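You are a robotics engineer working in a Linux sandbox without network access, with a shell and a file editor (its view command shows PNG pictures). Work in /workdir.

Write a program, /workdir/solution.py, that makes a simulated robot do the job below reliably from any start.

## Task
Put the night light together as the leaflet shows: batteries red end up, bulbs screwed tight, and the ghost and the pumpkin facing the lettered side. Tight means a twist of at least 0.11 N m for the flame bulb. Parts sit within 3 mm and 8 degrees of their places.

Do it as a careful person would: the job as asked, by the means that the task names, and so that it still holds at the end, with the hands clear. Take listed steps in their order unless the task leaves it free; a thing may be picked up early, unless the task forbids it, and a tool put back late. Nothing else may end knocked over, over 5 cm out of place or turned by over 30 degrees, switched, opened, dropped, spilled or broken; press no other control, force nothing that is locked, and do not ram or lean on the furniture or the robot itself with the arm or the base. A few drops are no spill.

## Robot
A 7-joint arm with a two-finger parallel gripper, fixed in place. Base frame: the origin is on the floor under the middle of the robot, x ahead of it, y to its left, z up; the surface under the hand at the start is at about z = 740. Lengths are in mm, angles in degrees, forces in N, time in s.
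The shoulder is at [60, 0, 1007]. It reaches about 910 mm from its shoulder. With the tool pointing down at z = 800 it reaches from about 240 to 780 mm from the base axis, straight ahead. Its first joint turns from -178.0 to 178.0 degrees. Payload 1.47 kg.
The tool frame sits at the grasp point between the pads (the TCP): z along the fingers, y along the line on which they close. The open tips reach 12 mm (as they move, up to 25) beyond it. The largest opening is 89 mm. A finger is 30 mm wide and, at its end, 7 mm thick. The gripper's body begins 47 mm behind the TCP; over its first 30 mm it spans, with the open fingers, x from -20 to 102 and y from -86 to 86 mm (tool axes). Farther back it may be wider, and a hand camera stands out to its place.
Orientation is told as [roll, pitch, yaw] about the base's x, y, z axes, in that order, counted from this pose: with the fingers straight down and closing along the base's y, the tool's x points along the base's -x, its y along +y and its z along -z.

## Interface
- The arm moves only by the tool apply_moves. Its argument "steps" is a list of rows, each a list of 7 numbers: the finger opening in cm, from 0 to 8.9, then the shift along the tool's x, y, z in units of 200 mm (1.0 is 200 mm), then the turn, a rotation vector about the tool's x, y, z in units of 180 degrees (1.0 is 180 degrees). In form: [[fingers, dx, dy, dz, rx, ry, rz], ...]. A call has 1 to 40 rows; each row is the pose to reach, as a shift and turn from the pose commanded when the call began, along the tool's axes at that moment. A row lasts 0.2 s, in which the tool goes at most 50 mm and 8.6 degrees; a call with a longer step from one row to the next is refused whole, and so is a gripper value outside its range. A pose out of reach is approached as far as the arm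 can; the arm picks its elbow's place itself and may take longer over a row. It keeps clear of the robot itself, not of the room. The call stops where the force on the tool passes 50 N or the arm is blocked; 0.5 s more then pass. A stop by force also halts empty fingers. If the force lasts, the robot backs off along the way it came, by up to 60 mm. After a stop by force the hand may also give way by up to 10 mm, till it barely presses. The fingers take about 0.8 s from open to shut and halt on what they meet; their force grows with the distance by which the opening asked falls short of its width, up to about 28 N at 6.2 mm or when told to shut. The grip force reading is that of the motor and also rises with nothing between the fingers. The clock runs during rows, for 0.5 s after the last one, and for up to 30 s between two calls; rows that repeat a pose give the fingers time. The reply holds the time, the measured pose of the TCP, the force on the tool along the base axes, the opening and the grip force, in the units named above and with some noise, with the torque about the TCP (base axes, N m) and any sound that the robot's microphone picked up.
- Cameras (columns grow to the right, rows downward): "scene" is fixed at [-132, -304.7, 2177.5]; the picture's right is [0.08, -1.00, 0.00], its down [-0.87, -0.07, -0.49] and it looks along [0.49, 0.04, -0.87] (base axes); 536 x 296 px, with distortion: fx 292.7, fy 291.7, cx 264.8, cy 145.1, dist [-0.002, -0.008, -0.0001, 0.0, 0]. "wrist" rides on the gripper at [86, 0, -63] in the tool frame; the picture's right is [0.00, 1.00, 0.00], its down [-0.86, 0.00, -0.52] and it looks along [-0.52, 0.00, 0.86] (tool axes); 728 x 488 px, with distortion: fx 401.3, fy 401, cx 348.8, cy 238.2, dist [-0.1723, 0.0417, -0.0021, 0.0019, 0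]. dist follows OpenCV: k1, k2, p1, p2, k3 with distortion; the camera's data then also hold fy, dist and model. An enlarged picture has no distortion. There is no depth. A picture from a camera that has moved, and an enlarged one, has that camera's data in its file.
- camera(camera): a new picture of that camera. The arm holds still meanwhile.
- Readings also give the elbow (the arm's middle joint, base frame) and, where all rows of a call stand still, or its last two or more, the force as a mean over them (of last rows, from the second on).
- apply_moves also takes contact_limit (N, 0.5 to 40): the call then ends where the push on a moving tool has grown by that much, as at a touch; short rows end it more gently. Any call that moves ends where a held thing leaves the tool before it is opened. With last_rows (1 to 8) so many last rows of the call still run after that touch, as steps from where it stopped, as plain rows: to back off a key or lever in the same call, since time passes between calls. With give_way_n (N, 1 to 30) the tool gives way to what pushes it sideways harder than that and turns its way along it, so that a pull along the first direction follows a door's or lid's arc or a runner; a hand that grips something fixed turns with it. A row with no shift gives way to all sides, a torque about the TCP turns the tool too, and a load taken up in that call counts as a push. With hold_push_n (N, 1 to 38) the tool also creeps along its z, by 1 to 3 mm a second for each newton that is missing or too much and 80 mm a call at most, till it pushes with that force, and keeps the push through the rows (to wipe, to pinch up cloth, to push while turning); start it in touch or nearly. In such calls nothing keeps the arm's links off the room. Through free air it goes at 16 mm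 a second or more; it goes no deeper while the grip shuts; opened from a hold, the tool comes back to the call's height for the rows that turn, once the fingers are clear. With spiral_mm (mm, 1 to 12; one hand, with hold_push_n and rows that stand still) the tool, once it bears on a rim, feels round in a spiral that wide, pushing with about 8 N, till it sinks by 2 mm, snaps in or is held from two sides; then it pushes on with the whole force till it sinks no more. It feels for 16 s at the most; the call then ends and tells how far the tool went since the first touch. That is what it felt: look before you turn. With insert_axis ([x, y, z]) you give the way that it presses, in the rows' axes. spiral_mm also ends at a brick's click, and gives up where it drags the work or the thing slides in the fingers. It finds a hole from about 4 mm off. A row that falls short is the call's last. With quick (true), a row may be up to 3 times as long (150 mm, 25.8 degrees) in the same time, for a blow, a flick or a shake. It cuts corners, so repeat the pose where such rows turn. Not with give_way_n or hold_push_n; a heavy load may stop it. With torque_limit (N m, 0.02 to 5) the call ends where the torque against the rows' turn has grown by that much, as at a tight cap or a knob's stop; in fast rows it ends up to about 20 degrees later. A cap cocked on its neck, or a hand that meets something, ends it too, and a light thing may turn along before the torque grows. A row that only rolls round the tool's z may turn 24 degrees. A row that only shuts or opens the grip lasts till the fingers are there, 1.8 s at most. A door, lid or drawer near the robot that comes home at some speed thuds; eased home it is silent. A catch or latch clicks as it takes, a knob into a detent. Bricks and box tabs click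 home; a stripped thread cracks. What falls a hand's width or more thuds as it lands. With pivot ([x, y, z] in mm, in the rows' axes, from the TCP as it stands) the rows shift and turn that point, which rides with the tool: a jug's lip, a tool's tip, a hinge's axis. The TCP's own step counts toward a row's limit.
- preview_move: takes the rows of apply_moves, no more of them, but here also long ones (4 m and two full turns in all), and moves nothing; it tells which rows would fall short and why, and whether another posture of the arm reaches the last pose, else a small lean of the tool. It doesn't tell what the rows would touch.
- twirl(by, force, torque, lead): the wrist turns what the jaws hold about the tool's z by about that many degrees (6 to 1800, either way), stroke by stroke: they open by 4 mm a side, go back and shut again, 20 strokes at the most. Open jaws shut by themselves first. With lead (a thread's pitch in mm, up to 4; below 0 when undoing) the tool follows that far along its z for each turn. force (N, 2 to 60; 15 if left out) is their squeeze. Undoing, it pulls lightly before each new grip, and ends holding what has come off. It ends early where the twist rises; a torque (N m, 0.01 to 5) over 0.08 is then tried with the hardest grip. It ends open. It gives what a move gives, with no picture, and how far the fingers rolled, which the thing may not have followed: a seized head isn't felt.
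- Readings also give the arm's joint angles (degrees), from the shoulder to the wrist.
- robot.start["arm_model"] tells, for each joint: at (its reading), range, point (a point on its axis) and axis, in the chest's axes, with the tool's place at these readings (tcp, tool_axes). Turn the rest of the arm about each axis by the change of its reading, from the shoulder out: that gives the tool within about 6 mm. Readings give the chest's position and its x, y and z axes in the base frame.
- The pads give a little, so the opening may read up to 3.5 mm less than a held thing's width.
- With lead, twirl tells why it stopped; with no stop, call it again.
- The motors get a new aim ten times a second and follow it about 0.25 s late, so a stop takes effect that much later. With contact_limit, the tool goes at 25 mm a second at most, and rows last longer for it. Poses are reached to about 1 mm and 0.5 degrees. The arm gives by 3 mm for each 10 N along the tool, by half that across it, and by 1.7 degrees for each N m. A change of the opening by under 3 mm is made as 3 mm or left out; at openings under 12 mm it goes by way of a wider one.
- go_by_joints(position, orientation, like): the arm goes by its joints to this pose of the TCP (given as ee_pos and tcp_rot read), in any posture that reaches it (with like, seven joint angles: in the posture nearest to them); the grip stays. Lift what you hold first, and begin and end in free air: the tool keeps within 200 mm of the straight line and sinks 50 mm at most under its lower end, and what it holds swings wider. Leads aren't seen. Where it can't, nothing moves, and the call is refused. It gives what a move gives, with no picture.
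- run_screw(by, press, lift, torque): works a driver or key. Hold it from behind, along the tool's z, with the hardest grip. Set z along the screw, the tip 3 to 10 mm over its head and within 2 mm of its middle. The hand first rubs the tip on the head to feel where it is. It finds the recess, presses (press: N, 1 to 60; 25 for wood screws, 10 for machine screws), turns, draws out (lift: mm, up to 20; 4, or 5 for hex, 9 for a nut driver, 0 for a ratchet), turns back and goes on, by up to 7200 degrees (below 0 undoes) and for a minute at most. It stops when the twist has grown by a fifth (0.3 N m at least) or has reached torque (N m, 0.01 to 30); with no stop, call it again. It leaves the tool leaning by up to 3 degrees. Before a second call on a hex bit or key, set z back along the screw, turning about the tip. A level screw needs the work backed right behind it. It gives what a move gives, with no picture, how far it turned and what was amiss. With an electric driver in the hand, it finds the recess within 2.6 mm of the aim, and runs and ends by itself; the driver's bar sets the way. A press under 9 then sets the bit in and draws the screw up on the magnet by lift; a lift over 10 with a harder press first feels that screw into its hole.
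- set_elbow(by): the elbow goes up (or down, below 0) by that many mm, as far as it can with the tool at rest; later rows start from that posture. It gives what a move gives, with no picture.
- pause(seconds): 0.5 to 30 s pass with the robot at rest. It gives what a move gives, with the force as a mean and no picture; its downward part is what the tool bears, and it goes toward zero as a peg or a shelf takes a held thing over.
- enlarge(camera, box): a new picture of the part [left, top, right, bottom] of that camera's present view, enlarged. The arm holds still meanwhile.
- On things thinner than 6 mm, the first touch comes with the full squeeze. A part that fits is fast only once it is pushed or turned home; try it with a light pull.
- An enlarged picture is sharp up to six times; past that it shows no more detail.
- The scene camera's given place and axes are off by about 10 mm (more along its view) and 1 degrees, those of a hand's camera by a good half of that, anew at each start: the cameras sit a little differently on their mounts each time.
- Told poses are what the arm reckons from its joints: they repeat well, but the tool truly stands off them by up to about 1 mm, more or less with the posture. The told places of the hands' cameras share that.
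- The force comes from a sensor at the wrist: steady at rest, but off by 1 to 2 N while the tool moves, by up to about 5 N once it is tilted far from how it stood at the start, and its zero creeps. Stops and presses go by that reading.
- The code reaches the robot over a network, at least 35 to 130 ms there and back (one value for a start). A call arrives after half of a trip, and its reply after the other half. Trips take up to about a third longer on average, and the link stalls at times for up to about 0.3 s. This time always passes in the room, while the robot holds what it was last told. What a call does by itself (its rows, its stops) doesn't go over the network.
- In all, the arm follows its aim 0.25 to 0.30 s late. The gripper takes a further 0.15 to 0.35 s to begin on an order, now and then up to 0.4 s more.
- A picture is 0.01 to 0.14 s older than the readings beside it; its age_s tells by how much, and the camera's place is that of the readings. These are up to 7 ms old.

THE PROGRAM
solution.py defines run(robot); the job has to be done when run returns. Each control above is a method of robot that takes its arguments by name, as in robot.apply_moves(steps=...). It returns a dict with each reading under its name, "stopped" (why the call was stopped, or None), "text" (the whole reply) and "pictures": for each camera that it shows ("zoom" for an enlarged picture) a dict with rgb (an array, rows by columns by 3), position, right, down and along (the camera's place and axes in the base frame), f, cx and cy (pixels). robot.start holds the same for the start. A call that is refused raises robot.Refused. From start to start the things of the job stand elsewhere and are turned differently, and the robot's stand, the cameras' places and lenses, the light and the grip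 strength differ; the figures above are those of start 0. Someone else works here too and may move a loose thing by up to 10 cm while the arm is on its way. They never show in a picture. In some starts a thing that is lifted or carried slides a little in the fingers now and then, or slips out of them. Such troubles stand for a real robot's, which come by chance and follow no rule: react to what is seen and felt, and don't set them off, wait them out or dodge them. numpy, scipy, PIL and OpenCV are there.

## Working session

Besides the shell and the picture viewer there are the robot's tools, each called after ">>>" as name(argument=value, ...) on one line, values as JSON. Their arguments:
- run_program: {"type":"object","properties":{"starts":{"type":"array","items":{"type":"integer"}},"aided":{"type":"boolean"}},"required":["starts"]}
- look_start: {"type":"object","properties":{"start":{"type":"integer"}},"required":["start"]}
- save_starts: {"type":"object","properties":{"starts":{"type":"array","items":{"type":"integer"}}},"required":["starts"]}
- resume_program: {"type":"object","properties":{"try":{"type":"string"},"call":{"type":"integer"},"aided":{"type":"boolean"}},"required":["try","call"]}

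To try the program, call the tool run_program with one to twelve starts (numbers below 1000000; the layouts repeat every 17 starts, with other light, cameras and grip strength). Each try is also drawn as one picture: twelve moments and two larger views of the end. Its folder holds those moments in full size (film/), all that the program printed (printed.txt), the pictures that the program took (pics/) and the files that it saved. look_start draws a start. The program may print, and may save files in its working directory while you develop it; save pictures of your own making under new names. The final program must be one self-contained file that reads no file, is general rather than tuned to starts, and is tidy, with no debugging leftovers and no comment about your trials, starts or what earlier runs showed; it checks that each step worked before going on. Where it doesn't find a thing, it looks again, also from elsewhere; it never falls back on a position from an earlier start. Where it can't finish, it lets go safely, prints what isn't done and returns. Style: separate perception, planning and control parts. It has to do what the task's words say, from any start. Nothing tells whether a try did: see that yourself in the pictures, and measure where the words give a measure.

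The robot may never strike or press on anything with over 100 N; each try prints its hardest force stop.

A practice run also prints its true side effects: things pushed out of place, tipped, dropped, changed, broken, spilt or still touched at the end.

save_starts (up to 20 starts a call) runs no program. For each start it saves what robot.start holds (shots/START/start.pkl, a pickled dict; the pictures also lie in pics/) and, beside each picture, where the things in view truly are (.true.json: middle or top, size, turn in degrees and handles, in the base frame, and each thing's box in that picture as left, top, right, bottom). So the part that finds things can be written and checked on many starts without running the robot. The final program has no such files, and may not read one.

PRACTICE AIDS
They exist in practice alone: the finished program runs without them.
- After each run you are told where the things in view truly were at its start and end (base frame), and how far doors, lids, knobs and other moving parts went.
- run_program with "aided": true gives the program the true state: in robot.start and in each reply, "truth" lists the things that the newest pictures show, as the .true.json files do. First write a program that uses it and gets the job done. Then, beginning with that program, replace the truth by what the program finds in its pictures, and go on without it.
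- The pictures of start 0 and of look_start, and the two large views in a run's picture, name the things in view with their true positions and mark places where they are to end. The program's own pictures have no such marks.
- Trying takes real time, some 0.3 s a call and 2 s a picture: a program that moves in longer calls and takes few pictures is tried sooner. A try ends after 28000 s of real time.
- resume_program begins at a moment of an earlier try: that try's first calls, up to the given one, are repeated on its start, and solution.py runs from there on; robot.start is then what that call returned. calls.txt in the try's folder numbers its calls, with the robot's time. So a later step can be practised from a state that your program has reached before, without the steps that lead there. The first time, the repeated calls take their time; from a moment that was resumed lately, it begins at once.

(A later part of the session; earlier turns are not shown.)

```bash
cd /workdir; cat src/d1_mat.py src/d2_find.py src/e_calib.py
```

```text
PLAN_CELL = 3.0
PLAN_POINTS = grid_points(np.arange(-500, 1150, PLAN_CELL), np.arange(-1050, 1050, PLAN_CELL), [0])
PLAN_POINTS = PLAN_POINTS.reshape(550, 700, 3)


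def greenish(rgb):
    r, g, b = np.moveaxis(rgb.astype(np.float32), -1, 0)
    return (g > 1.02 * r) & (2 * g - r - b > 0.17 * g) & (g > 45)


def plan_votes(views, masks, z):
    """For each cell of a floor plan at height z: how many views see it, how many in the mask."""
    points = PLAN_POINTS + z * UP
    seen, marked = np.zeros((2,) + points.shape[:2])
    for view, mask in zip(views, masks):
        pixels = view.project(points)
        visible = view.framed(pixels)
        visible[visible] = ~view.behind_fingers(points[visible], margin=6.0)
        seen += visible
        marked += visible & (sample(mask.astype(np.float32), pixels) > 0.5)
    return seen, marked


def largest_patch(mask):
    count, labels, stats, _ = cv2.connectedComponentsWithStats(mask.astype(np.uint8))
    return labels == 1 + stats[1:, cv2.CC_STAT_AREA].argmax() if count > 1 else mask


def find_mat(views):
    """The pose of the part of the mat that is seen (y away from the robot), and if that is all."""
    seen, green = plan_votes(views, [greenish(cv2.blur(v.rgb, (5, 5))) for v in views], MAT_Z)
    mask = cv2.morphologyEx((green > 0.45 * seen).astype(np.uint8), cv2.MORPH_OPEN, np.ones((5, 5)))
    points = PLAN_POINTS[largest_patch(cv2.dilate(mask, np.ones((9, 9))) > 0) & (mask > 0)]
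    if len(points) < 500:
        return None, False
    middle, size, angle = cv2.minAreaRect(points[:, :2].astype(np.float32))
    angle += 90 * (size[0] < size[1])
    angle += 180 * (level(angle + 90)[:2] @ middle < 0)
    whole = np.all(np.abs(np.sort(size)[::-1] - 2 * MAT_HALF) < 30)
    return Pose([*middle, MAT_Z], turn(UP, angle)), bool(whole)


def white_balance(views):
    """The gains that give the mat its own colour."""
    colour = np.median(np.vstack([v.rgb[greenish(cv2.blur(v.rgb, (5, 5)))] for v in views]), axis=0)
    return MAT_COLOUR / MAT_COLOUR[1] * colour[1] / colour


class Skin:
    """Points on a painted surface, each of which stands for the same area."""

    def __init__(self, points, normals, paints, spacing):
        self.points, self.normals = np.array(points), np.array(normals)
        self.layers = np.array([LAYERS.index(paint) for paint in paints])
        self.cell = spacing ** 2


def part_skin(shape):
    spacing = np.clip(shape.radius / 3, 3.5, 7.5)
    return Skin(*shape.surface(spacing), spacing)


def stand_skin():
    plate = plate_points(12.0)
    plate = plate[np.linalg.norm(plate[:, None, :2] - TUBE_TOPS[:, :2], axis=2).min(axis=1) > 18]
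    tube, normals, paints = TUBE.surface(12.0)
    return Skin(np.vstack([plate] + [tube + top for top in TUBE_TOPS]),
                np.vstack([np.tile(UP, (len(plate), 1))] + [normals] * 3),
                ["dark"] * len(plate) + list(paints) * 3, 12.0)


def leaflet_skin():
    """The lower border of the sheet, and the desk before it."""
    xs = np.arange(-200.0, 201, 10)
    sheet = np.vstack([xs[:, None] * EX + up * unit(LEAFLET_TOP) for up in (4, 14, 24, 34)]
                      + [x * EX + np.arange(44, 150, 10)[:, None] * unit(LEAFLET_TOP)
                         for x in (-206, -196, 196, 206)])
    desk = grid_points(xs, [-4, -14], [0])
    normals = [unit(np.cross(EX, LEAFLET_TOP))] * len(sheet) + [UP] * len(desk)
    return Skin(np.vstack([sheet, desk]), normals, ["print"] * len(sheet) + ["wood"] * len(desk), 10)


SKINS = {kind: part_skin(shape) for kind, shape in SHAPES.items()}


class Match(NamedTuple):
    pose: Pose
    score: float  # the area in the right paint less that in a wrong one, over all views
    area: float

    @property
    def share(self):
        return self.score / max(self.area, 1.0)


class Evidence:
    """The paints in some views, leaving out the pixels that known things cover."""

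    def __init__(self, views, clouds=()):
        self.views = list(views)
        self.free = [~view.finger_mask for view in self.views]
        self.cover(clouds)

    def cover(self, clouds):
        self.free = [free & ~view.silhouette(clouds, 1.0)
                     for view, free in zip(self.views, self.free)]

    def best(self, skin, about, places, frames):
        """The best match of a skin, with its point 'about' at any place in any orientation."""
        score, area = np.zeros((2, len(frames), len(places)))
        points, middle = skin.points - about, places.mean(axis=0)
        reach = np.linalg.norm(points, axis=1).max() + np.ptp(places, axis=0).max()
        for view, free in zip(self.views, self.free):
            depth = view.camera.local(middle)[2]
            if depth < 1 or not view.framed(view.project(middle), -reach * view.f[0] / depth):
                continue
            cell = skin.cell * np.sum((view.eye - middle) ** 2) / np.sum((view.eye - places) ** 2, 1)
            for i, R in enumerate(frames):
                offsets = points @ R.T
                facing = np.sum(skin.normals @ R.T * unit(view.eye - middle - offsets), axis=1)
                front = facing > 0.1
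                pixels = view.project(places[:, None] + offsets[front])
                u, v = np.moveaxis(np.clip(pixels + 0.5, 0, view.size - 1).astype(int), -1, 0)
                weight = cell[:, None] * facing[front] * (free[v, u] & view.framed(pixels))
                right = view.paints[skin.layers[front], v, u]
                wrong = (1 - right) * (1 - 0.7 * view.paints[-1, v, u])
                score[i] += np.sum(weight * (right - wrong), axis=1)
                area[i] += weight.sum(axis=1)
        i, j = np.unravel_index(score.argmax(), score.shape)
        return Match(Pose(places[j] - frames[i] @ about, frames[i]), score[i, j], area[i, j])

    def match(self, skin, pose):
        return self.best(skin, np.zeros(3), pose.p[None], pose.R[None])

    def search(self, skin, pose, about, reach, swivel, steps, plane=np.eye(3)):
        """The best match, shifted along the plane's x and y and turned about its z."""
        for step, angle in steps:
            span = np.arange(-round(reach / step), round(reach / step) + 1) * step
            count = round(swivel / angle)
            turns = [turn(plane[:, 2], k * angle) for k in range(-count, count + (swivel < 180))]
            found = self.best(skin, about, pose(about) + grid_points(span, span, [0]) @ plane.T,
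                              np.array(turns) @ pose.R)
            pose, reach, swivel = found.pose, step, min(swivel, angle)
        return found

    def spots(self, paint, world, z, radius, least, border=0):
        """Places on and about the mat where the views agree on a patch of this paint."""
        half = MAT_HALF + border
        xs, ys = (np.arange(-h, h, PLAN_CELL) for h in half)
        points = world.mat(grid_points(xs, ys, [z - MAT_Z])).reshape(len(xs), len(ys), 3)
        seen, marked = np.zeros((2, len(xs), len(ys)), np.float32)
        for view, free in zip(self.views, self.free):
            pixels = view.project(points)
            visible = view.framed(pixels) * sample(np.float32(free), pixels)
            seen += visible
            marked += visible * sample(view.paint(paint), pixels)
        if paint == "wood":
            marked *= world.near_mat(points, -15)
        seen, marked = (cv2.GaussianBlur(m, (0, 0), radius / PLAN_CELL) for m in (seen, marked))
        votes = marked / (seen + 0.2)
        window = np.ones((2 * round(1.5 * radius / PLAN_CELL) + 5,) * 2)
        peaks = (votes >= cv2.dilate(votes, window)) & (votes > least)
        return points[peaks][np.argsort(-votes[peaks])][:10]


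def fixtures(world):
    """Convex clouds for the stand's posts and tubes, and for the leaflet."""
    clouds = [pose(shape.cloud) for shape, pose in world.solids(without=world.things)]
    if world.leaflet is not None:
        clouds.append(world.leaflet(leaflet_points(20.0, margin=3.0)))
    return clouds


def clouds_of(things):
    return [thing.cloud for thing in things if thing.held is None]


def find_leaflet(views, world):
    skin, evidence = leaflet_skin(), Evidence(views)
    start = Pose([*world.mat([0, MAT_HALF[1] + 60, 0])[:2], DESK_Z], world.mat.R)
    found = max((evidence.search(skin, start.shifted(u * start.R[:, 0]), np.zeros(3), 70, 15,
                                 ((14, 5), (4, 1.5), (1.5, 0.5))) for u in (-130, 0, 130)),
                key=lambda match: match.score)
    return found.pose if found.share > 0.4 else None


def stand_body(world):
    """The tubes and what sits on them, in the stand's frame."""
    return STAND_BODY + [(thing.shape, world.stand.inverse() @ thing.pose)
                         for thing in world.things if thing.tube is not None]


def find_stand(views, world):
    """The pose of the stand, or None. The bats tell the lettered side when it is first seen."""
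    skin, evidence = stand_skin(), Evidence(views)
    if world.stand is None:
        spots = evidence.spots("dark", world, MAT_Z + STAND_THICKNESS, 35.0, 0.3, 130)
        starts = [(Pose([*spot[:2], MAT_Z]), 75, 90) for spot in spots if world.near_mat(spot, 0)]
    else:
        starts = [(world.stand, 120, 50)]
    found = [evidence.search(skin, pose, np.zeros(3), reach, swivel, ((15, 10), (5, 3), (2, 1)))
             for pose, reach, swivel in starts]
    if not found:
        return None
    pose = max(found, key=lambda match: match.score).pose
    if world.stand is None:
        wings = (BATS[:, None] + grid_points(np.arange(-12, 13, 3), [-3, 0, 3], [0])).reshape(-1, 3)
        bats = Skin(wings, [UP] * len(wings), ["dark"] * len(wings), 3.0)
        pose = min(pose, pose @ Pose(R=turn(UP, 180)), key=lambda p: evidence.match(bats, p).share)
    pose, share = fit_outline(views, stand_body(world), pose, standing(MAT_Z, 2.0),
                              spans=(6.0, 3.0, 1.5))
    return pose if share > 0.45 else None


def standing(z, spread):
    return lambda pose: np.r_[pose.axis[:2] / 0.001, (pose.p[2] - z) / spread]


def resting(world, shape, pose):
    """A prior for a shape that lies about so, perhaps across the edge of the mat."""
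    tilt = angle_between(pose.axis, UP)
    under = world.support(pose(shape.cloud))
    under = np.r_[under, [world.support(pose(shape.cloud), slack).mean() for slack in (-3, 3)]]
    uneven, upright = np.ptp(under) > 0.1, tilt < 25 or tilt > 165
    axis = np.sign(pose.axis[2]) * UP if upright else pose.axis
    z = under.mean() + shape.rest_height(angle_between(axis, UP))
    lean = 0.15 if uneven else 0.01 if upright else 0.1

    def prior(other):
        leaning = (other.axis - axis)[:2] if upright else (other.axis - axis)[2:]
        return np.r_[leaning / lean, (other(shape.middle)[2] - z) / (3.0 if uneven else 0.7 if upright else 1.2)]
    return prior


def rest_pose(world, shape, spot, tilt, yaw=0.0):
    R = turn(UP, yaw) @ turn(EY, tilt)
    middle = np.array([*spot[:2], world.support(spot) + shape.rest_height(tilt)])
    return Pose(middle - R @ shape.middle, R)


def find_parts(views, world, border=130):
    """Adds to the world those of the missing things that these views show."""
    evidence = Evidence(views, fixtures(world) + clouds_of(world.things))
    guesses = []
    for name, kind in KINDS.items():
        if not world.missing(name):
            continue
        shape, slim = SHAPES[name], name == "battery"
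        heights = (DESK_Z + 10, MAT_Z + 20) if slim else (MAT_Z + 0.4 * shape.height,)
        for z in heights:
            for spot in evidence.spots(kind.paint, world, z, 0.6 * shape.radius,
                                       0.06 if slim else 0.12, border):
                for tilt in kind.rests:
                    found = evidence.search(SKINS[name], rest_pose(world, shape, spot, tilt),
                                            shape.middle, 24, 180 * (tilt % 180 > 0),
                                            ((6, 30), (2, 10)))
                    usual = tilt == 0 or (name in ("bulb", "battery") and tilt < 180)
                    guesses.append((found.score * (1.0 if usual else 0.9), name, found))
    for _, name, found in sorted(guesses, key=lambda guess: -guess[0]):
        thing = Thing(name, found.pose)
        if not world.missing(name) or not shows(evidence.match(SKINS[name], found.pose), thing):
            continue
        others = world.solids()
        thing.pose, share = fit_outline(views, thing.body, thing.pose,
                                        resting(world, thing.shape, thing.pose), others)
        inside = min(shape.distance(pose.local(thing.cloud)).min()
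                     for shape, pose in others)
        if share > 0.4 and inside > -5 and shows(evidence.match(SKINS[name], thing.pose), thing):
            world.things.append(thing)
            evidence.cover(clouds_of([thing]))


def full_area(thing):
    """About the area of a thing in one view."""
    return len(SKINS[thing.kind].points) * SKINS[thing.kind].cell / 4


def shows(match, thing):
    return match.share > 0.25 and match.area > 0.35 * full_area(thing)


def vanished(views, world):
    """The loose things that these views should show and don't."""
    gone = []
    for thing in world.loose():
        others = [other for other in world.things if other is not thing]
        match = Evidence(views, fixtures(world) + clouds_of(others)).match(SKINS[thing.kind],
                                                                           thing.pose)
        if thing.kind != "cup" and match.area > 0.5 * full_area(thing) and match.share < -0.1:
            gone.append(thing)
    return gone


def near(pose, spread, lean, frame=np.eye(3)):
    """A prior for a pose close to this one, with spreads along the axes of a frame."""
    return lambda other: np.r_[(other.p - pose.p) @ frame / spread,
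                               (other.axis - pose.axis) @ frame / lean]


def relocate(view, world, thing):
    """Updates the pose of a loose thing from a near view. Returns whether it is there."""
    others = [other for other in world.things if other is not thing]
    evidence, skin = Evidence([view], fixtures(world) + clouds_of(others)), SKINS[thing.kind]
    perched = world.perched(thing)

    def fitted(start):
        prior = near(start, 2.0, 0.1) if perched else resting(world, thing.shape, start)
        return fit_outline([view], thing.body, start, prior, world.solids(without=[thing]))

    pose, share = fitted(thing.pose)
    if share < 0.75 and not perched:
        found = evidence.search(skin, thing.pose, thing.shape.middle, 20, 60 * (25 < thing.tilt < 165),
                                ((4, 15), (1.5, 5)))
        pose, share = max((pose, share), fitted(found.pose), key=lambda fit: fit[1])
    if thing.kind == "battery":
        flipped = pose.turned(turn(pose.R[:, 1], 180), pose(thing.shape.middle))
        pose = max(pose, flipped, key=lambda way: evidence.match(skin, way).score)
    match = evidence.match(skin, pose)
    if share < 0.5 or (match.area > 0.2 * full_area(thing) and share + match.share < 0.8):
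        return False
    if np.linalg.norm(pose.p - thing.pose.p) > 5:
        thing.face_known = thing.kind not in FACES
    thing.pose = pose
    return True


def find_in_hand(view, world, thing):
    """Updates how a thing sits between the fingers. Returns whether it is there."""
    tool, others = view.tool, world.solids()
    evidence, skin = Evidence([view]), SKINS[thing.kind]

    def fitted(start):
        return fit_outline([view], thing.body, start, near(start, (3, 1, 3), (0.1, 0.03, 0.1), tool.R),
                           others, spans=(3.0, 1.5, 0.8))

    pose, share = fitted(tool @ thing.held)
    if share < 0.8:
        found = evidence.search(skin, tool @ thing.held, thing.shape.middle, 15, 32,
                                ((3, 8), (1, 3)), tool.R[:, [2, 0, 1]])
        pose, share = max((pose, share), fitted(found.pose), key=lambda fit: fit[1])
    if share < 0.45 or share + evidence.match(skin, pose).share < 0.7:
        return False
    thing.pose, thing.held = pose, tool.inverse() @ pose
    return True


def follow_stand(view, world):
    """Updates the pose of the stand from a near view. Returns whether it is there."""
    load = [(world.load.shape, world.load.pose)] if world.load else []
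    loose = [(thing.shape, thing.pose) for thing in world.loose()]
    pose, share = fit_outline([view], stand_body(world), world.stand,
                              near(world.stand, (3, 3, 0.3), 0.001), load + loose)
    if share > 0.55:
        world.move_stand(pose)
    return share > 0.55


def find_candle(views, world, tube):
    """The top of this tube, fitted together with what sits on it."""
    top, parts = world.tube_top(tube), world.on_tube(tube)
    body = [(TUBE, Pose())] + [(thing.shape, top.inverse() @ thing.pose) for thing in parts
                               if thing.checked]
    others = [(shape, pose) for shape, pose in world.solids(without=parts)
              if np.linalg.norm(pose.p - top.p) > 1]
    others += [(thing.shape, thing.pose) for thing in world.things
               if thing.held is not None or (thing in parts and not thing.checked)]
    return fit_outline(views, body, top, near(top, (1.5, 1.5, 1.0), 0.001), others, (2.0, 1.5, 0.8))


def find_on_tube(view, world, thing, top):
    """Updates the pose of a thing that was put on this tube's top. Returns whether it is there."""
    entering, _, let_go, seated = KINDS[thing.kind].heights
    expected, others = seated if thing.tight else let_go, world.solids(without=[thing])
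    best, best_share = None, 0.5
    for height in np.r_[expected, np.arange(seated + 3, entering + 6, 5)]:
        start = Pose(top.p + height * UP, thing.pose.upright().R)
        pose, share = fit_outline([view], thing.body, start, near(start, (0.8, 0.8, 4), 0.05),
                                  others, spans=(3.0, 1.5, 0.8))
        if share > best_share:
            best, best_share = pose, share + 0.1 * (height == expected)
        if best_share > 0.85:
            break
    if best is not None:
        thing.pose = best
    return best is not None


FACE_ANGLES, FACE_HEIGHTS = np.arange(360.0), np.arange(13.0, 38.0)


def face_marks(kind):
    """Where the face is dark, by height and by angle from its middle."""
    return np.array([[any(cv2.pointPolygonTest(np.float32(mark), (abs(wrap(angle)), height), False)
                          >= 0 for mark in FACES[kind]) for angle in FACE_ANGLES]
                     for height in FACE_HEIGHTS], float)


FACE_MARKS = {kind: face_marks(kind) for kind in FACES}


def read_face(views, world, thing):
    """Turns a shade's pose to where its face fits these views best, or is least ruled out.

    Returns whether the face was seen well.
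    """
    out = np.array([level(angle - 90) for angle in FACE_ANGLES])
    radii = thing.shape.side_radius(FACE_HEIGHTS)
    points = thing.pose(radii[:, None, None] * out + FACE_HEIGHTS[:, None, None] * UP)
    normals = unit(out - np.gradient(radii)[:, None, None] * UP) @ thing.pose.R.T
    seen, dark = np.zeros((2,) + points.shape[:2])
    others = world.solids(without=[thing])
    for view in views:
        weight = np.clip(np.sum(normals * unit(view.eye - points), axis=2) * 5 - 1, 0, 1)
        weight[weight > 0] *= view.sees(points[weight > 0], others, margin=2.0)
        if weight.sum() > 50:
            red = sample(np.float32(view.rgb[..., 0]), view.project(points))
            seen += weight
            dark += weight * np.clip(3 - 5 * red / np.percentile(red[weight > 0], 65), 0, 1)
    dark, seen = dark / np.maximum(seen, 1), np.minimum(seen, 1)
    marks = FACE_MARKS[thing.kind]
    hits, shown = (np.array([np.sum(np.roll(marks, k, axis=1) * image) for k in range(360)])
                   / marks.sum() for image in (dark, seen))
    score = 2 * hits - shown
    spin = int(score.argmax())
    well_seen = bool(hits[spin] > 0.4 and score[spin] > 0.25)
    if well_seen or not thing.face_known or score[0] < -0.3:
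        if score[spin] < 0.05:
            spin = int(gaussian_filter1d(score, 25, mode="wrap").argmax())
        thing.pose, thing.face_known = thing.pose @ Pose(R=turn(UP, spin)), well_seen
        if thing.held is not None:
            thing.held = thing.held @ Pose(R=turn(UP, spin))
    return well_seen


def matched_rays(views):
    """For each pair of views, the rays (in their cameras' frames) to features seen in both."""
    sift, matcher, features = cv2.SIFT_create(900, contrastThreshold=0.015), cv2.BFMatcher(), []
    for view in views:
        keys, looks = sift.detectAndCompute(cv2.cvtColor(view.rgb, cv2.COLOR_RGB2GRAY), None)
        if len(keys) > 20:
            rays = view.directions(np.array([key.pt for key in keys]) - 0.25)
            free = ~view.behind_fingers(view.camera(400 * rays), margin=4.0)
            features.append((view, rays[free], looks[free]))
    for i, (a, rays_a, looks_a) in enumerate(features):
        for b, rays_b, looks_b in features[:i]:
            pairs = [(m.queryIdx, m.trainIdx) for m, n in matcher.knnMatch(looks_a, looks_b, k=2)
                     if m.distance < 0.7 * n.distance]
            if len(pairs) > 10 and np.linalg.norm(a.eye - b.eye) > 20:
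                yield a, b, rays_a[[m for m, _ in pairs]], rays_b[[n for _, n in pairs]]


def small_pose(x):
    return Pose(x[:3], Rotation.from_rotvec(x[3:6], degrees=True).as_matrix())


def ray_gaps(pairs, mount_error):
    """By how many pixels the matched rays pass each other."""
    gaps = [np.zeros(0)]
    for a, b, rays_a, rays_b in pairs:
        first, second = a.told @ mount_error, b.told @ mount_error
        base, rays_b = unit(second.p - first.p), rays_b @ second.R.T
        normal_a, normal_b = np.cross(base, rays_a @ first.R.T), np.cross(base, rays_b)
        gaps.append(a.f[0] * np.sum(normal_a * rays_b, axis=1)
                    / np.sqrt(np.sum(normal_a ** 2 + normal_b ** 2, axis=1)))
    return np.concatenate(gaps)


def calibrate(views, world):
    """Finds how the camera sits on its mount, and refines the pose of the stand with it.

    The rays to matched features have to meet, and the tubes, whose height is known,
    have to fit their outlines. Returns the share of these that found an edge.
    """
    pairs, calibration, stand = list(matched_rays(views)), views[0].calibration, world.stand
    x = np.zeros(9)

    def stand_at(x):
        return Pose([*(stand.p[:2] + x[6:8]), MAT_Z], turn(UP, heading(stand.R[:, 0]) + x[8]))

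    def feature_misfit(x, scale):
        gaps = ray_gaps(pairs, small_pose(x)) / scale
        softened = np.sign(gaps) * np.sqrt(np.log1p(gaps ** 2))
        return np.r_[softened * np.sqrt(FW / (len(gaps) + FW)), x / [6, 6, 6, 1, 1, 1, 20, 20, 10]]

    def apparent(x, view):
        return view.camera @ (view.told @ small_pose(x)).inverse() @ stand_at(x)

    def outline_misfit(x, targets):
        return np.concatenate([weight * np.sum((apparent(x, view)(e.points) - target) * e.across, 1)
                               for view, e, target, weight in targets])

    x = least_squares(feature_misfit, x, args=(3.0,), x_scale="jac").x
    for span in (12.0, 7.0, 4.0, 2.0, 1.2):
        calibration.mount_error = small_pose(x)
        edges = [(view, Edges(view, STAND_BODY, stand_at(x), (), 1.3 * span)) for view in views]
        edges = [(view, e) for view, e in edges if len(e.points)]
        for spread in span * np.array([1, 0.7, 0.5, 0.35]) if edges else ():
            targets = []
            for view, e in edges:
                gaps, weight = e.match(apparent(x, view), spread)
                weight *= OW / (len(gaps) + OW) / (0.4 ** 2 + e.pixel ** 2 + 0.1 * spread ** 2)
                targets.append((view, e, apparent(x, view)(e.points) + gaps[:, None] * e.across,
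                                np.sqrt(weight)))
            x = least_squares(lambda x: np.r_[feature_misfit(x, 1.0), outline_misfit(x, targets)],
                              x, x_scale="jac", max_nfev=4).x
    calibration.mount_error, world.stand = small_pose(x), stand_at(x)
    return fit_outline(views, STAND_BODY, world.stand, near(world.stand, 0.1, 0.001), spans=(1.5,))[1]


FW, OW = 100, 100
```

```bash
cd /workdir; cat src/f_kin.py src/g_plan.py src/h_grasp.py
```

```text
# =============================================================================
# Planning
# =============================================================================

class ArmModel:
    """Kinematics of the arm, for many poses at once."""

    def __init__(self, start):
        model, chest = start["arm_model"], np.array(start["chest position"])
        self.home = np.array(model["at"], float)
        self.limits = np.array(model["range"], float)
        self.points = np.array(model["point"]) + chest
        self.axes = unit(model["axis"])
        self.tool = Pose(np.array(model["tcp"]) + chest,
                         Rotation.from_matrix(np.array(model["tool_axes"]).T).as_matrix())
        self.shoulder = self.points[0]

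    def forward(self, Q):
        """Tool places and orientations, and each joint's point and axis."""
        R, t = np.tile(np.eye(3), (len(Q), 1, 1)), np.zeros((len(Q), 3))
        points, axes = [], []
        for point, axis, angle in zip(self.points, self.axes, np.radians(Q - self.home).T):
            points.append(R @ point + t)
            axes.append(R @ axis)
            K = np.cross(np.eye(3), axis)
            R = R @ (np.eye(3) + np.sin(angle)[:, None, None] * K
                     + (1 - np.cos(angle))[:, None, None] * (K @ K))
            t = points[-1] - R @ point
        return R @ self.tool.p + t, R @ self.tool.R, np.stack(points, 1), np.stack(axes, 1)

    def solve(self, poses):
        """Elbow-up joint angles for these poses, and how much each strains the arm.

        The strain is infinite where the pose is out of reach. The last joint may come out
        a little beyond its range: the arm makes that up by swinging its elbow.
        """
        p, R = np.array([x.p for x in poses]), np.array([x.R for x in poses])
        out = p - 247 * R[:, :, 2] - self.shoulder
        Q = np.tile([0.0, 10, 0, 100, 0, 60, 0], (len(p), 1))
        Q[:, 0] = np.degrees(np.arctan2(out[:, 1], out[:, 0]))
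        spin = np.swapaxes(self.forward(Q)[1], 1, 2) @ R
        Q[:, 6] = np.degrees(np.arctan2(spin[:, 1, 0] - spin[:, 0, 1],
                                        spin[:, 0, 0] + spin[:, 1, 1]))
        low, high = self.limits[:, 0] + 6, self.limits[:, 1] - 6
        low[3], low[6], high[6] = 30, -720, 720
        for i in range(45):
            tip, frame, points, axes = self.forward(Q)
            error = np.c_[p - tip, 200 * Rotation.from_matrix(
                R @ np.swapaxes(frame, 1, 2)).as_rotvec()]
            J = np.concatenate([np.cross(axes, tip[:, None] - points), 200 * axes], 2)
            inverse = J @ np.linalg.inv(np.swapaxes(J, 1, 2) @ J + 100 * np.eye(6))
            relax = -np.radians(Q) * [0, 0, 0.4, 0, 0.1, 0, 0] * (i < 33)
            wanted = error - np.einsum("nji,nj->ni", J, relax)
            step = np.degrees(relax + np.einsum("nij,nj->ni", inverse, wanted))
            step *= 15 / np.maximum(np.abs(step).max(axis=1, keepdims=True), 15)
            Q = np.clip(Q + step, low, high)
        Q[:, 6] = wrap(Q[:, 6])
        strain = (np.maximum(48 - Q[:, 3], 0) / 12 + np.maximum(Q[:, 3] - 150, 0) / 12
                  + (np.maximum(np.abs(Q[:, 6]) - 135, 0) / 25) ** 2
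                  + np.maximum(np.abs(Q[:, 4]) - 45, 0) / 30 + np.maximum(12 - Q[:, 5], 0) / 40)
        return Q, np.where(np.linalg.norm(error, axis=1) > 1, np.inf, strain)


CORNERS = grid_points([0, 0.5, 1], [0, 1], [0, 1])


def hand_points(opening):
    low, high = hand_boxes(opening)
    return (low[:, None] + CORNERS * (high - low)[:, None]).reshape(-1, 3)


def hand_gap(tool, opening, cloud, most=40.0):
    """The distance from the hand to the nearest of these points, up to a limit."""
    points, (lows, highs) = tool.local(cloud), hand_boxes(opening)
    points = points[np.all((points > lows.min(0) - most) & (points < highs.max(0) + most), axis=1)]
    for low, high in zip(lows, highs):
        close = points[np.all((points > low - most) & (points < high + most), axis=1)]
        if len(close):
            most = min(most, box_distance(close, low, high).min())
    return most


def by_cost(costs):
    """The indices of the finite costs, cheapest first."""
    return np.argsort(costs)[:np.isfinite(costs).sum()]


def approach(tool):
    """The way by which the hand comes to a grasp and leaves it."""
    return unit(UP - 1.5 * tool.axis)


class Router:
    """Finds viewpoints and ways that the arm reaches and that touch nothing."""

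    def __init__(self, model, world, mount):
        self.model, self.world, self.mount = model, world, mount

    def floor_gap(self, tool, opening):
        points = tool(hand_points(opening))
        return (points[:, 2] - self.world.support(points, slack=4.0)).min()

    def arm_gap(self, joints, cloud):
        """The room that the wrist and the forearm have."""
        points = self.model.forward(joints[None])[2][0]
        balls = np.vstack([np.linspace(points[3], points[5], 8), np.linspace(points[5], points[6], 4)])
        tall = cloud[cloud[:, 2] > balls[:, 2].min() - 100][::3]
        nearest = np.linalg.norm(tall[:, None] - balls, axis=2).min() if len(tall) else np.inf
        return min(nearest, balls[:, 2].min() - MAT_Z) - 60

    def ceiling(self):
        """The height above which the hand passes over the stand and all parts."""
        if self.world.stand is None:
            return DESK_Z + LEAFLET_TOP[2] + 20
        tops = [pose(shape.cloud)[:, 2].max() for shape, pose in self.world.solids()]
        return max(tops + [MAT_Z + TUBE_TOPS[1, 2]]) + 15

    def _overhead(self, pose, points, ceiling):
        """This pose, raised over the ceiling and drawn back from the leaflet."""
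        pose = pose.shifted(max(0.0, ceiling - pose(points)[:, 2].min()) * UP)
        leaflet = self.world.leaflet
        if leaflet is not None:
            x, y, z = leaflet.local(pose(points)).T
            beside = (np.abs(x) < LEAFLET_HALF_WIDTH + 60) & (z < LEAFLET_TOP[2] + 40)
            if beside.any():
                excess = (y - z * LEAFLET_TOP[1] / LEAFLET_TOP[2])[beside].max() + 35
                pose = pose.shifted(-max(0.0, excess) * leaflet.R[:, 1])
        return pose

    def within_reach(self, pose):
        inward = unit((self.model.shoulder - pose.p) * [1, 1, 0])
        options = [pose.shifted(d * inward) for d in (0, 15, 30, 50, 75, 105, 140, -30, -60)]
        Q, strain = self.model.solve(options)
        best = np.argmin(np.where(np.isfinite(strain), np.arange(len(options)), 99))
        return options[best], Q[best]

    def aloft(self, pose):
        """This orientation, high over the leaflet and near the robot, with its joint angles."""
        outward = (pose.p - 150 * pose.axis - self.model.shoulder) * [1, 1, 0]
        wrist = self.model.shoulder + unit(outward) * np.clip(np.linalg.norm(outward), 360, 460)
        place = [*(wrist + 150 * pose.axis)[:2], DESK_Z + LEAFLET_TOP[2] + 90]
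        return self.within_reach(Pose(place, pose.R))

    def route(self, start, joints, goal, opening, load):
        """Waypoints up, over everything, to above the goal, and the joint angles there."""
        points, ceiling = np.vstack([hand_points(opening), load]), self.ceiling()
        first, q_first = self.within_reach(self._overhead(start, points, ceiling))
        last, q_last = self.within_reach(self._overhead(goal, points, ceiling))
        roll = self.model.solve([goal])[0][0, 6]
        q_first[6] = joints[6] + wrap(q_first[6] - joints[6])
        q_last[6] = roll + wrap(q_last[6] - roll)
        count = 1 + int(max(np.linalg.norm(last.p - first.p) / 34,
                            np.abs(q_last - q_first).max() / 7))
        t = np.arange(1, count + 1)[:, None] / count
        frames = self.model.forward(q_first + t * (q_last - q_first))[1]
        way = [self._overhead(Pose(p, R), points, ceiling)
               for p, R in zip(first.p + t * (last.p - first.p), frames)]
        return [first] + way[:-1] + [last], q_last

    def tool_for_view(self, target, azimuth, elevation, distance, roll=0.0):
        """The tool pose from which the camera looks at the target toward this azimuth."""
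        along = turn(level(azimuth + 90), elevation) @ level(azimuth)
        right = turn(along, roll) @ level(azimuth + 90)
        camera = Pose(target - distance * along, np.array([right, np.cross(along, right), along]).T)
        return camera @ self.mount.inverse()

    def best_free(self, tools, costs, joints, opening=89.0, room=20.0):
        """The cheapest of these tool poses that is in reach and in free air, or None."""
        Q, strain = self.model.solve(tools)
        total = np.asarray(costs) + strain + np.abs(Q[:, 6] - joints[6]) / 400
        cloud = self.world.obstacles()
        lowest = self.ceiling() - MAT_Z if self.world.stand is None else 50
        for i in by_cost(total):
            if min(hand_gap(tools[i], opening, cloud), self.arm_gap(Q[i], cloud),
                   self.floor_gap(tools[i], opening) - lowest) > room:
                return tools[i]
        return None

    def overview(self, target, joints, height=430.0):
        """A pose from which the camera looks about straight down on the target."""
        outward = heading(target - self.model.shoulder)
        facing = outward if self.world.mat is None else heading(self.world.mat.R[:, 1])
        options = [(elevation, less, twist) for elevation in (88, 78, 68, 58)
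                   for less in (0, 50, 100) for twist in (0, 25, -25, 50, -50)]
        tools = [self.tool_for_view(target, outward, elevation, height - less,
                                    180 + twist + wrap(outward - facing))
                 for elevation, less, twist in options]
        return self.best_free(tools, [(90 - elevation) / 20 + less / 60 + abs(twist) / 25
                                      for elevation, less, twist in options], joints)

    def close_view(self, target, joints, azimuth=None, elevation=50.0, distance=210.0):
        """A pose for a near look at the target, toward about this azimuth if one is given."""
        outward = heading(target - self.model.shoulder)
        options = [(az, el, roll) for el in (elevation, elevation + 12, elevation + 24)
                   for az in (np.arange(0, 360, 30) + outward + 15 if azimuth is None
                              else azimuth + np.array([0, 15, -15, 30, -30, 45, -45]))
                   for roll in (0, 35, -35, 80, -80, 180)]
        tools = [self.tool_for_view(target, az, el, distance, roll) for az, el, roll in options]
        costs = [(0 if azimuth is None else abs(az - azimuth) / 20) + (el - elevation) / 12
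                 + (angle_between(tool.axis, -UP) / 45) ** 2
                 for (az, el, _), tool in zip(options, tools)]
        return self.best_free(tools, costs, joints)

    def calibration_views(self, joints):
        """Poses about the stand that differ in roll, lean and height."""
        middle = self.world.stand([0, 0, 110])
        outward = heading(middle - self.model.shoulder)
        for roll, lean, height, back in ((35, 0, 150, 40), (110, 0, 110, 0), (180, 25, 190, 20),
                                         (250, 0, 110, 0), (290, 20, 140, 0)):
            tools = [Pose(middle + height * UP - (back + more) * level(outward),
                          turn(UP, outward + roll + twist) @ turn(EY, lean) @ TOOL_DOWN)
                     for more in (0, 30, 60, 120) for twist in (0, 15, -15)]
            tool = self.best_free(tools, np.arange(len(tools)) / 10, joints, room=30.0)
            if tool is not None:
                yield tool


HOVER = 70.0
PAD_HALF, PAD_LENGTH = 15.0, 30.0
MOST_LEAN = 62.0
LEAST_GAP = 2.5


class Grasp(NamedTuple):
    thing: Thing
    fitting: bool  # whether the thing can go on its tube in this grasp
    held: Pose  # the thing in the tool's frame
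    width: float
    opening: float  # of the fingers on their way to it
    cost: float

    @property
    def tool(self):
        return self.thing.pose @ self.held.inverse()


def grasp_frame(azimuth, pitch):
    """A tool orientation in a thing's frame that closes across the thing's axis.

    At pitch 0 the fingers point down that axis; more pitch lowers the camera.
    """
    return turn(UP, azimuth) @ turn(EY, -pitch) @ TOOL_DOWN


@cache
def pad_places(name, pitch, fitting, best):
    """Where the middle of the finger tips may lie (outward, height) on a part, and the costs."""
    kind, frame = KINDS[name], grasp_frame(0, pitch)
    low, _, high = kind.band
    tips = grid_points(np.arange(-14, 15), [0], np.arange(low - 14, high + 12))
    keep_out = {"collar": (22, 6.9), "battery": (10, 27) if fitting else None}.get(name)
    if name == "collar" and abs(pitch) > 90:
        (low, best, high), keep_out = (1, 4, 7), None
    heights = np.arange(low, high + 0.5)
    on_pad = (heights[:, None] * UP - tips[:, None]) @ frame
    depth = np.minimum.reduce([PAD_HALF - np.abs(on_pad[..., 0]), -on_pad[..., 2],
                               PAD_LENGTH + on_pad[..., 2]])
    hold = np.clip(depth / 3, 0, 1)
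    length = hold.sum(axis=1)
    hold /= np.maximum(length, 1e-6)[:, None]
    costs = (np.maximum(min(11, high - low) - length, 0) / 3 + np.abs(hold @ heights - best) / 12
             + np.abs(np.sum(hold * on_pad[..., 0], axis=1)) / 15
             - np.sum(hold * on_pad[..., 2], axis=1) / 60)
    usable = length > 3.2
    if keep_out:
        barred = (grid_points(np.linspace(-1, 1, 23) * keep_out[0], [0],
                              keep_out[1] - np.arange(0, 30, 2)) - tips[:, None]) @ frame
        usable &= ~np.any((np.abs(barred[..., 0]) < PAD_HALF) & (barred[..., 2] < 0), axis=1)
    order = by_cost(np.where(usable, costs, np.inf))
    return tips[order], costs[order]


def grip_width(name, pitch):
    return 2 * SHAPES[name].radius if name == "collar" and abs(pitch) > 90 else KINDS[name].width


def crowding(gap):
    return np.inf if gap < LEAST_GAP else (max(0.0, 12 - gap) / 4.5) ** 2


def cheapest(grasps):
    return min((grasp for grasp in grasps if grasp), default=None,
               key=lambda grasp: grasp.cost + 2 * grasp.thing.misses)


class Planner(Router):
    """Chooses how to take a part, and how to put it on its tube or down on the mat."""

    def room(self, tool, joints, opening, cloud):
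        """The least gap that the hand has at this pose and on its ways to and from it."""
        hover = HOVER * approach(tool)
        shifts = [t * hover for t in (0, 0.2, 0.5, 1)] + [20 * UP, 50 * UP, hover + 50 * UP]
        gap = self.arm_gap(joints, cloud)
        cloud = cloud[np.sum((cloud - tool([0, 0, -110])) ** 2, axis=1) < 250 ** 2]
        for shift in shifts:
            if gap >= LEAST_GAP:
                gap = min(gap, hand_gap(tool.shifted(shift), opening, cloud, 12.0))
        return gap

    def _candidates(self, thing, fitting):
        """For each orientation of the tool, the best place of the pads that clears the desk."""
        low_side, azimuths = heading(thing.pose.R.T @ -UP), np.arange(0, 360, 15)
        if 60 < thing.tilt < 120:
            azimuths = np.add.outer([0, 180], [0, 4, -4, 8, -8, 13, -13, 20, -20, 30, -30]).ravel()
        heights = KINDS[thing.kind].band[1:2]
        if thing.kind == "battery" and not fitting:
            heights = (25, 14, 36, 6, 44)
        for pitch, height in product(range(-10, 81, 10) if fitting else range(-170, 181, 10), heights):
            tips, costs = pad_places(thing.kind, pitch, fitting, height)
            width = grip_width(thing.kind, pitch)
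            corners = grid_points([-PAD_HALF, PAD_HALF], [-width / 2 - 11, width / 2 + 11], [0])
            for azimuth in low_side + azimuths:
                R = thing.pose.R @ grasp_frame(azimuth, pitch)
                lean = angle_between(R[:, 2], -UP)
                if lean > MOST_LEAN or not len(tips):
                    continue
                places = thing.pose(tips @ turn(UP, azimuth).T)
                ends = places[:, None] + corners @ R.T
                gaps = (ends[..., 2] - self.world.support(ends, 3.0)).min(axis=1)
                total = np.where(gaps > 1.8, costs + np.maximum(4 - gaps, 0) / 5, np.inf)
                i = total.argmin()
                cost, style = total[i] + (lean / 55) ** 2 + abs(R[2, 1]) * 4, (pitch, height, i)
                cost += abs(height - heights[0]) / 30
                if fitting:
                    cost += (pitch / 40) ** 2 + 0.8 * (pitch < 0)
                if fitting and thing.kind in FACES:
                    cost, style = cost + min(2.0, (wrap(azimuth - 90) / 50) ** 2), (pitch, azimuth)
                if np.isfinite(cost):
                    yield Pose(places[i] - tip_depth(width) * R[:, 2], R), width, cost, style

    def _best_transfer(self, thing, fitting, setting_for):
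        """The grasp that, with the best setting down that it allows, costs least."""
        options = list(self._candidates(thing, fitting))
        if not options:
            return None
        Q, strain = self.model.solve([option[0] for option in options])
        costs = strain + [option[2] for option in options]
        cloud, settings, best, limit = self.world.obstacles(without=[thing]), {}, None, np.inf
        for i in by_cost(costs):
            tool, width, _, style = options[i]
            if best and costs[i] + min(settings.values()) > limit - 0.2:
                break
            if costs[i] + settings.get(style, 0) >= limit or self.floor_gap(tool, width + 7) < 1:
                continue
            held = tool.inverse() @ thing.pose
            cost, opening = min((costs[i] + extra + crowding(self.room(tool, Q[i], opening, cloud)),
                                 opening) for opening, extra in ((width + 14, 0), (width + 7, 1))
                                if self.floor_gap(tool, opening) >= 1)
            if cost < limit and style not in settings:
                settings[style] = setting_for(thing, held, width)[1]
            if cost < limit and cost + settings[style] < limit:
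                limit = cost + settings[style]
                best = Grasp(thing, fitting, held, width, opening, limit)
        return best

    def _best_setting(self, thing, held, opening, goals, costs, also=()):
        """The cheapest of these poses of a held thing, and its cost; it also passes higher up."""
        tools = [goal @ held.inverse() for goal in goals]
        Q, strain = self.model.solve(tools)
        for rise in also:
            strain = np.maximum(strain, self.model.solve([t.shifted(rise * UP) for t in tools])[1])
        costs, cloud = strain + costs, self.world.obstacles(without=[thing])
        best, limit = None, np.inf
        for i in by_cost(costs):
            if costs[i] >= limit:
                break
            if self.floor_gap(tools[i], opening) > 1.0:
                cost = costs[i] + crowding(self.room(tools[i], Q[i], opening, cloud))
                if cost < limit:
                    best, limit = goals[i], cost
        return best, limit

    def fitting(self, thing, held, width, tube, joints=None):
        """The pose at which a held part is let go on its tube, and its cost."""
        entering, engaged, let_go, _ = KINDS[thing.kind].heights
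        height = engaged - 3 if thing.kind == "battery" else let_go
        spins = [0] if thing.kind in FACES else np.arange(0, 360, 15)
        goals = [self.world.tube_top(tube) @ Pose(height * UP, turn(UP, spin)) for spin in spins]
        costs = np.zeros(len(goals))
        if joints is not None:
            Q = self.model.solve([goal @ held.inverse() for goal in goals])[0]
            costs = np.abs(Q[:, 6] - joints[6]) / 400
        return self._best_setting(thing, held, width + 9, goals, costs, [entering + 35 - height])

    def _free_spots(self, thing):
        """A few roomy places on the mat, well within reach."""
        spots = self.world.mat(grid_points(np.arange(-380, 381, 20), np.arange(-110, 111, 20), [0]))
        cloud = self.world.obstacles(without=[thing])[::4, :2]
        room = np.array([np.linalg.norm(cloud - spot[:2], axis=1).min() for spot in spots])
        reach = np.linalg.norm((spots - self.model.shoulder)[:, :2], axis=1)
        costs = (np.maximum(110 - room, 0) / 25 + np.maximum(np.abs(reach - 500) - 60, 0) / 50
                 + np.linalg.norm(spots - thing.middle, axis=1) / 1000)
        chosen = []
        for i in by_cost(np.where(room > thing.shape.reach + 10, costs, np.inf)):
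            if len(chosen) < 3 and all(np.linalg.norm(spots[i] - spot) > 70 for spot, _ in chosen):
                chosen.append((spots[i], costs[i]))
        return chosen

    def parking(self, thing, held, width, spots=None):
        """The pose at which a held part is put down on the mat, to be taken anew, and its cost."""
        azimuth = heading(held.R.T @ EY) - 90
        goals, costs, next_tools = [], [], []
        for (spot, cost), tilt, flip, yaw in product(spots or self._free_spots(thing),
                                                     KINDS[thing.kind].rests, (0, 180), range(0, 360, 30)):
            rest = rest_pose(self.world, thing.shape, spot, tilt, yaw)
            goal = rest @ Pose(R=turn(UP, flip - azimuth))
            lean = angle_between((goal @ held.inverse()).axis, -UP)
            if lean <= MOST_LEAN and (tilt or not flip):
                again = grasp_frame(0, max(0, tilt - 45))
                goals.append(goal)
                next_tools.append(rest @ Pose(thing.shape.middle - 25 * again[:, 2], again))
                costs.append(cost + (lean / 55) ** 2 + (tilt / 60) ** 2)
        if not goals:
            return None, np.inf
        costs = costs + np.minimum(self.model.solve(next_tools)[1], 5)
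        return self._best_setting(thing, held, width + 9, goals, costs)

    def any_place(self, thing):
        """A pose just over the mat for a held part, tilted as it is."""
        spot = (self._free_spots(thing) or [(self.world.mat.p, 0)])[0][0]
        return thing.pose.shifted(spot + thing.shape.rest_height(thing.tilt) * UP - thing.middle)

    def grasp_to_fit(self, thing, tube):
        return self._best_transfer(thing, True, lambda *grip: self.fitting(*grip, tube))

    def grasp_to_park(self, thing):
        spots = self._free_spots(thing)
        return self._best_transfer(thing, False, lambda *grip: self.parking(*grip, spots))

    def next_grasp(self, kind, tube):
        """The best grasp toward putting a part of this kind on the tube, or None.

        It may be one that only parks the part, or a neighbour that is in the way.
        """
        parts = self.world.loose(kind)
        parts = [part for part in parts if self.world.perched(part)] or parts
        direct = cheapest(self.grasp_to_fit(part, tube) for part in parts)
        if direct and (direct.cost < 6 or direct.thing.parked):
            return direct
        neighbours = [thing for thing in self.world.loose() if thing.kind not in (kind, "cup")
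                      and any(np.linalg.norm(thing.middle - part.middle) < 110 for part in parts)]
        return (cheapest(self.grasp_to_park(part) for part in parts if not part.parked) or direct
                or cheapest(self.grasp_to_park(thing) for thing in neighbours + parts))

    def release_height(self, thing, top):
        """How low over a tube's top the held part can go before the hand touches something."""
        _, engaged, let_go, _ = KINDS[thing.kind].heights
        cloud = self.world.obstacles()
        for height in np.arange(let_go - 0.5, engaged - 2):
            tool = Pose(top.p + height * UP, thing.pose.upright().R) @ thing.held.inverse()
            if hand_gap(tool, KINDS[thing.kind].width + 2, cloud) > LEAST_GAP:
                return height
        return engaged - 2

    def screwing(self, bulb, joints):
        """The tool's pose for turning a bulb that sits on its tube."""
        place = bulb.pose.p + (6 + tip_depth(KINDS["bulb"].width)) * UP
        tools = [Pose(place, turn(UP, roll) @ TOOL_DOWN) for roll in np.arange(0, 360, 15)]
        Q, strain = self.model.solve(tools)
        cloud = self.world.obstacles(without=[bulb])
        costs = [s + abs(q[6]) / 100 + abs(q[6] - joints[6]) / 400
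                 + crowding(self.room(tool, q, 47.0, cloud)) for tool, q, s in zip(tools, Q, strain)]
        return tools[np.argmin(costs)] if np.isfinite(min(costs)) else None
```

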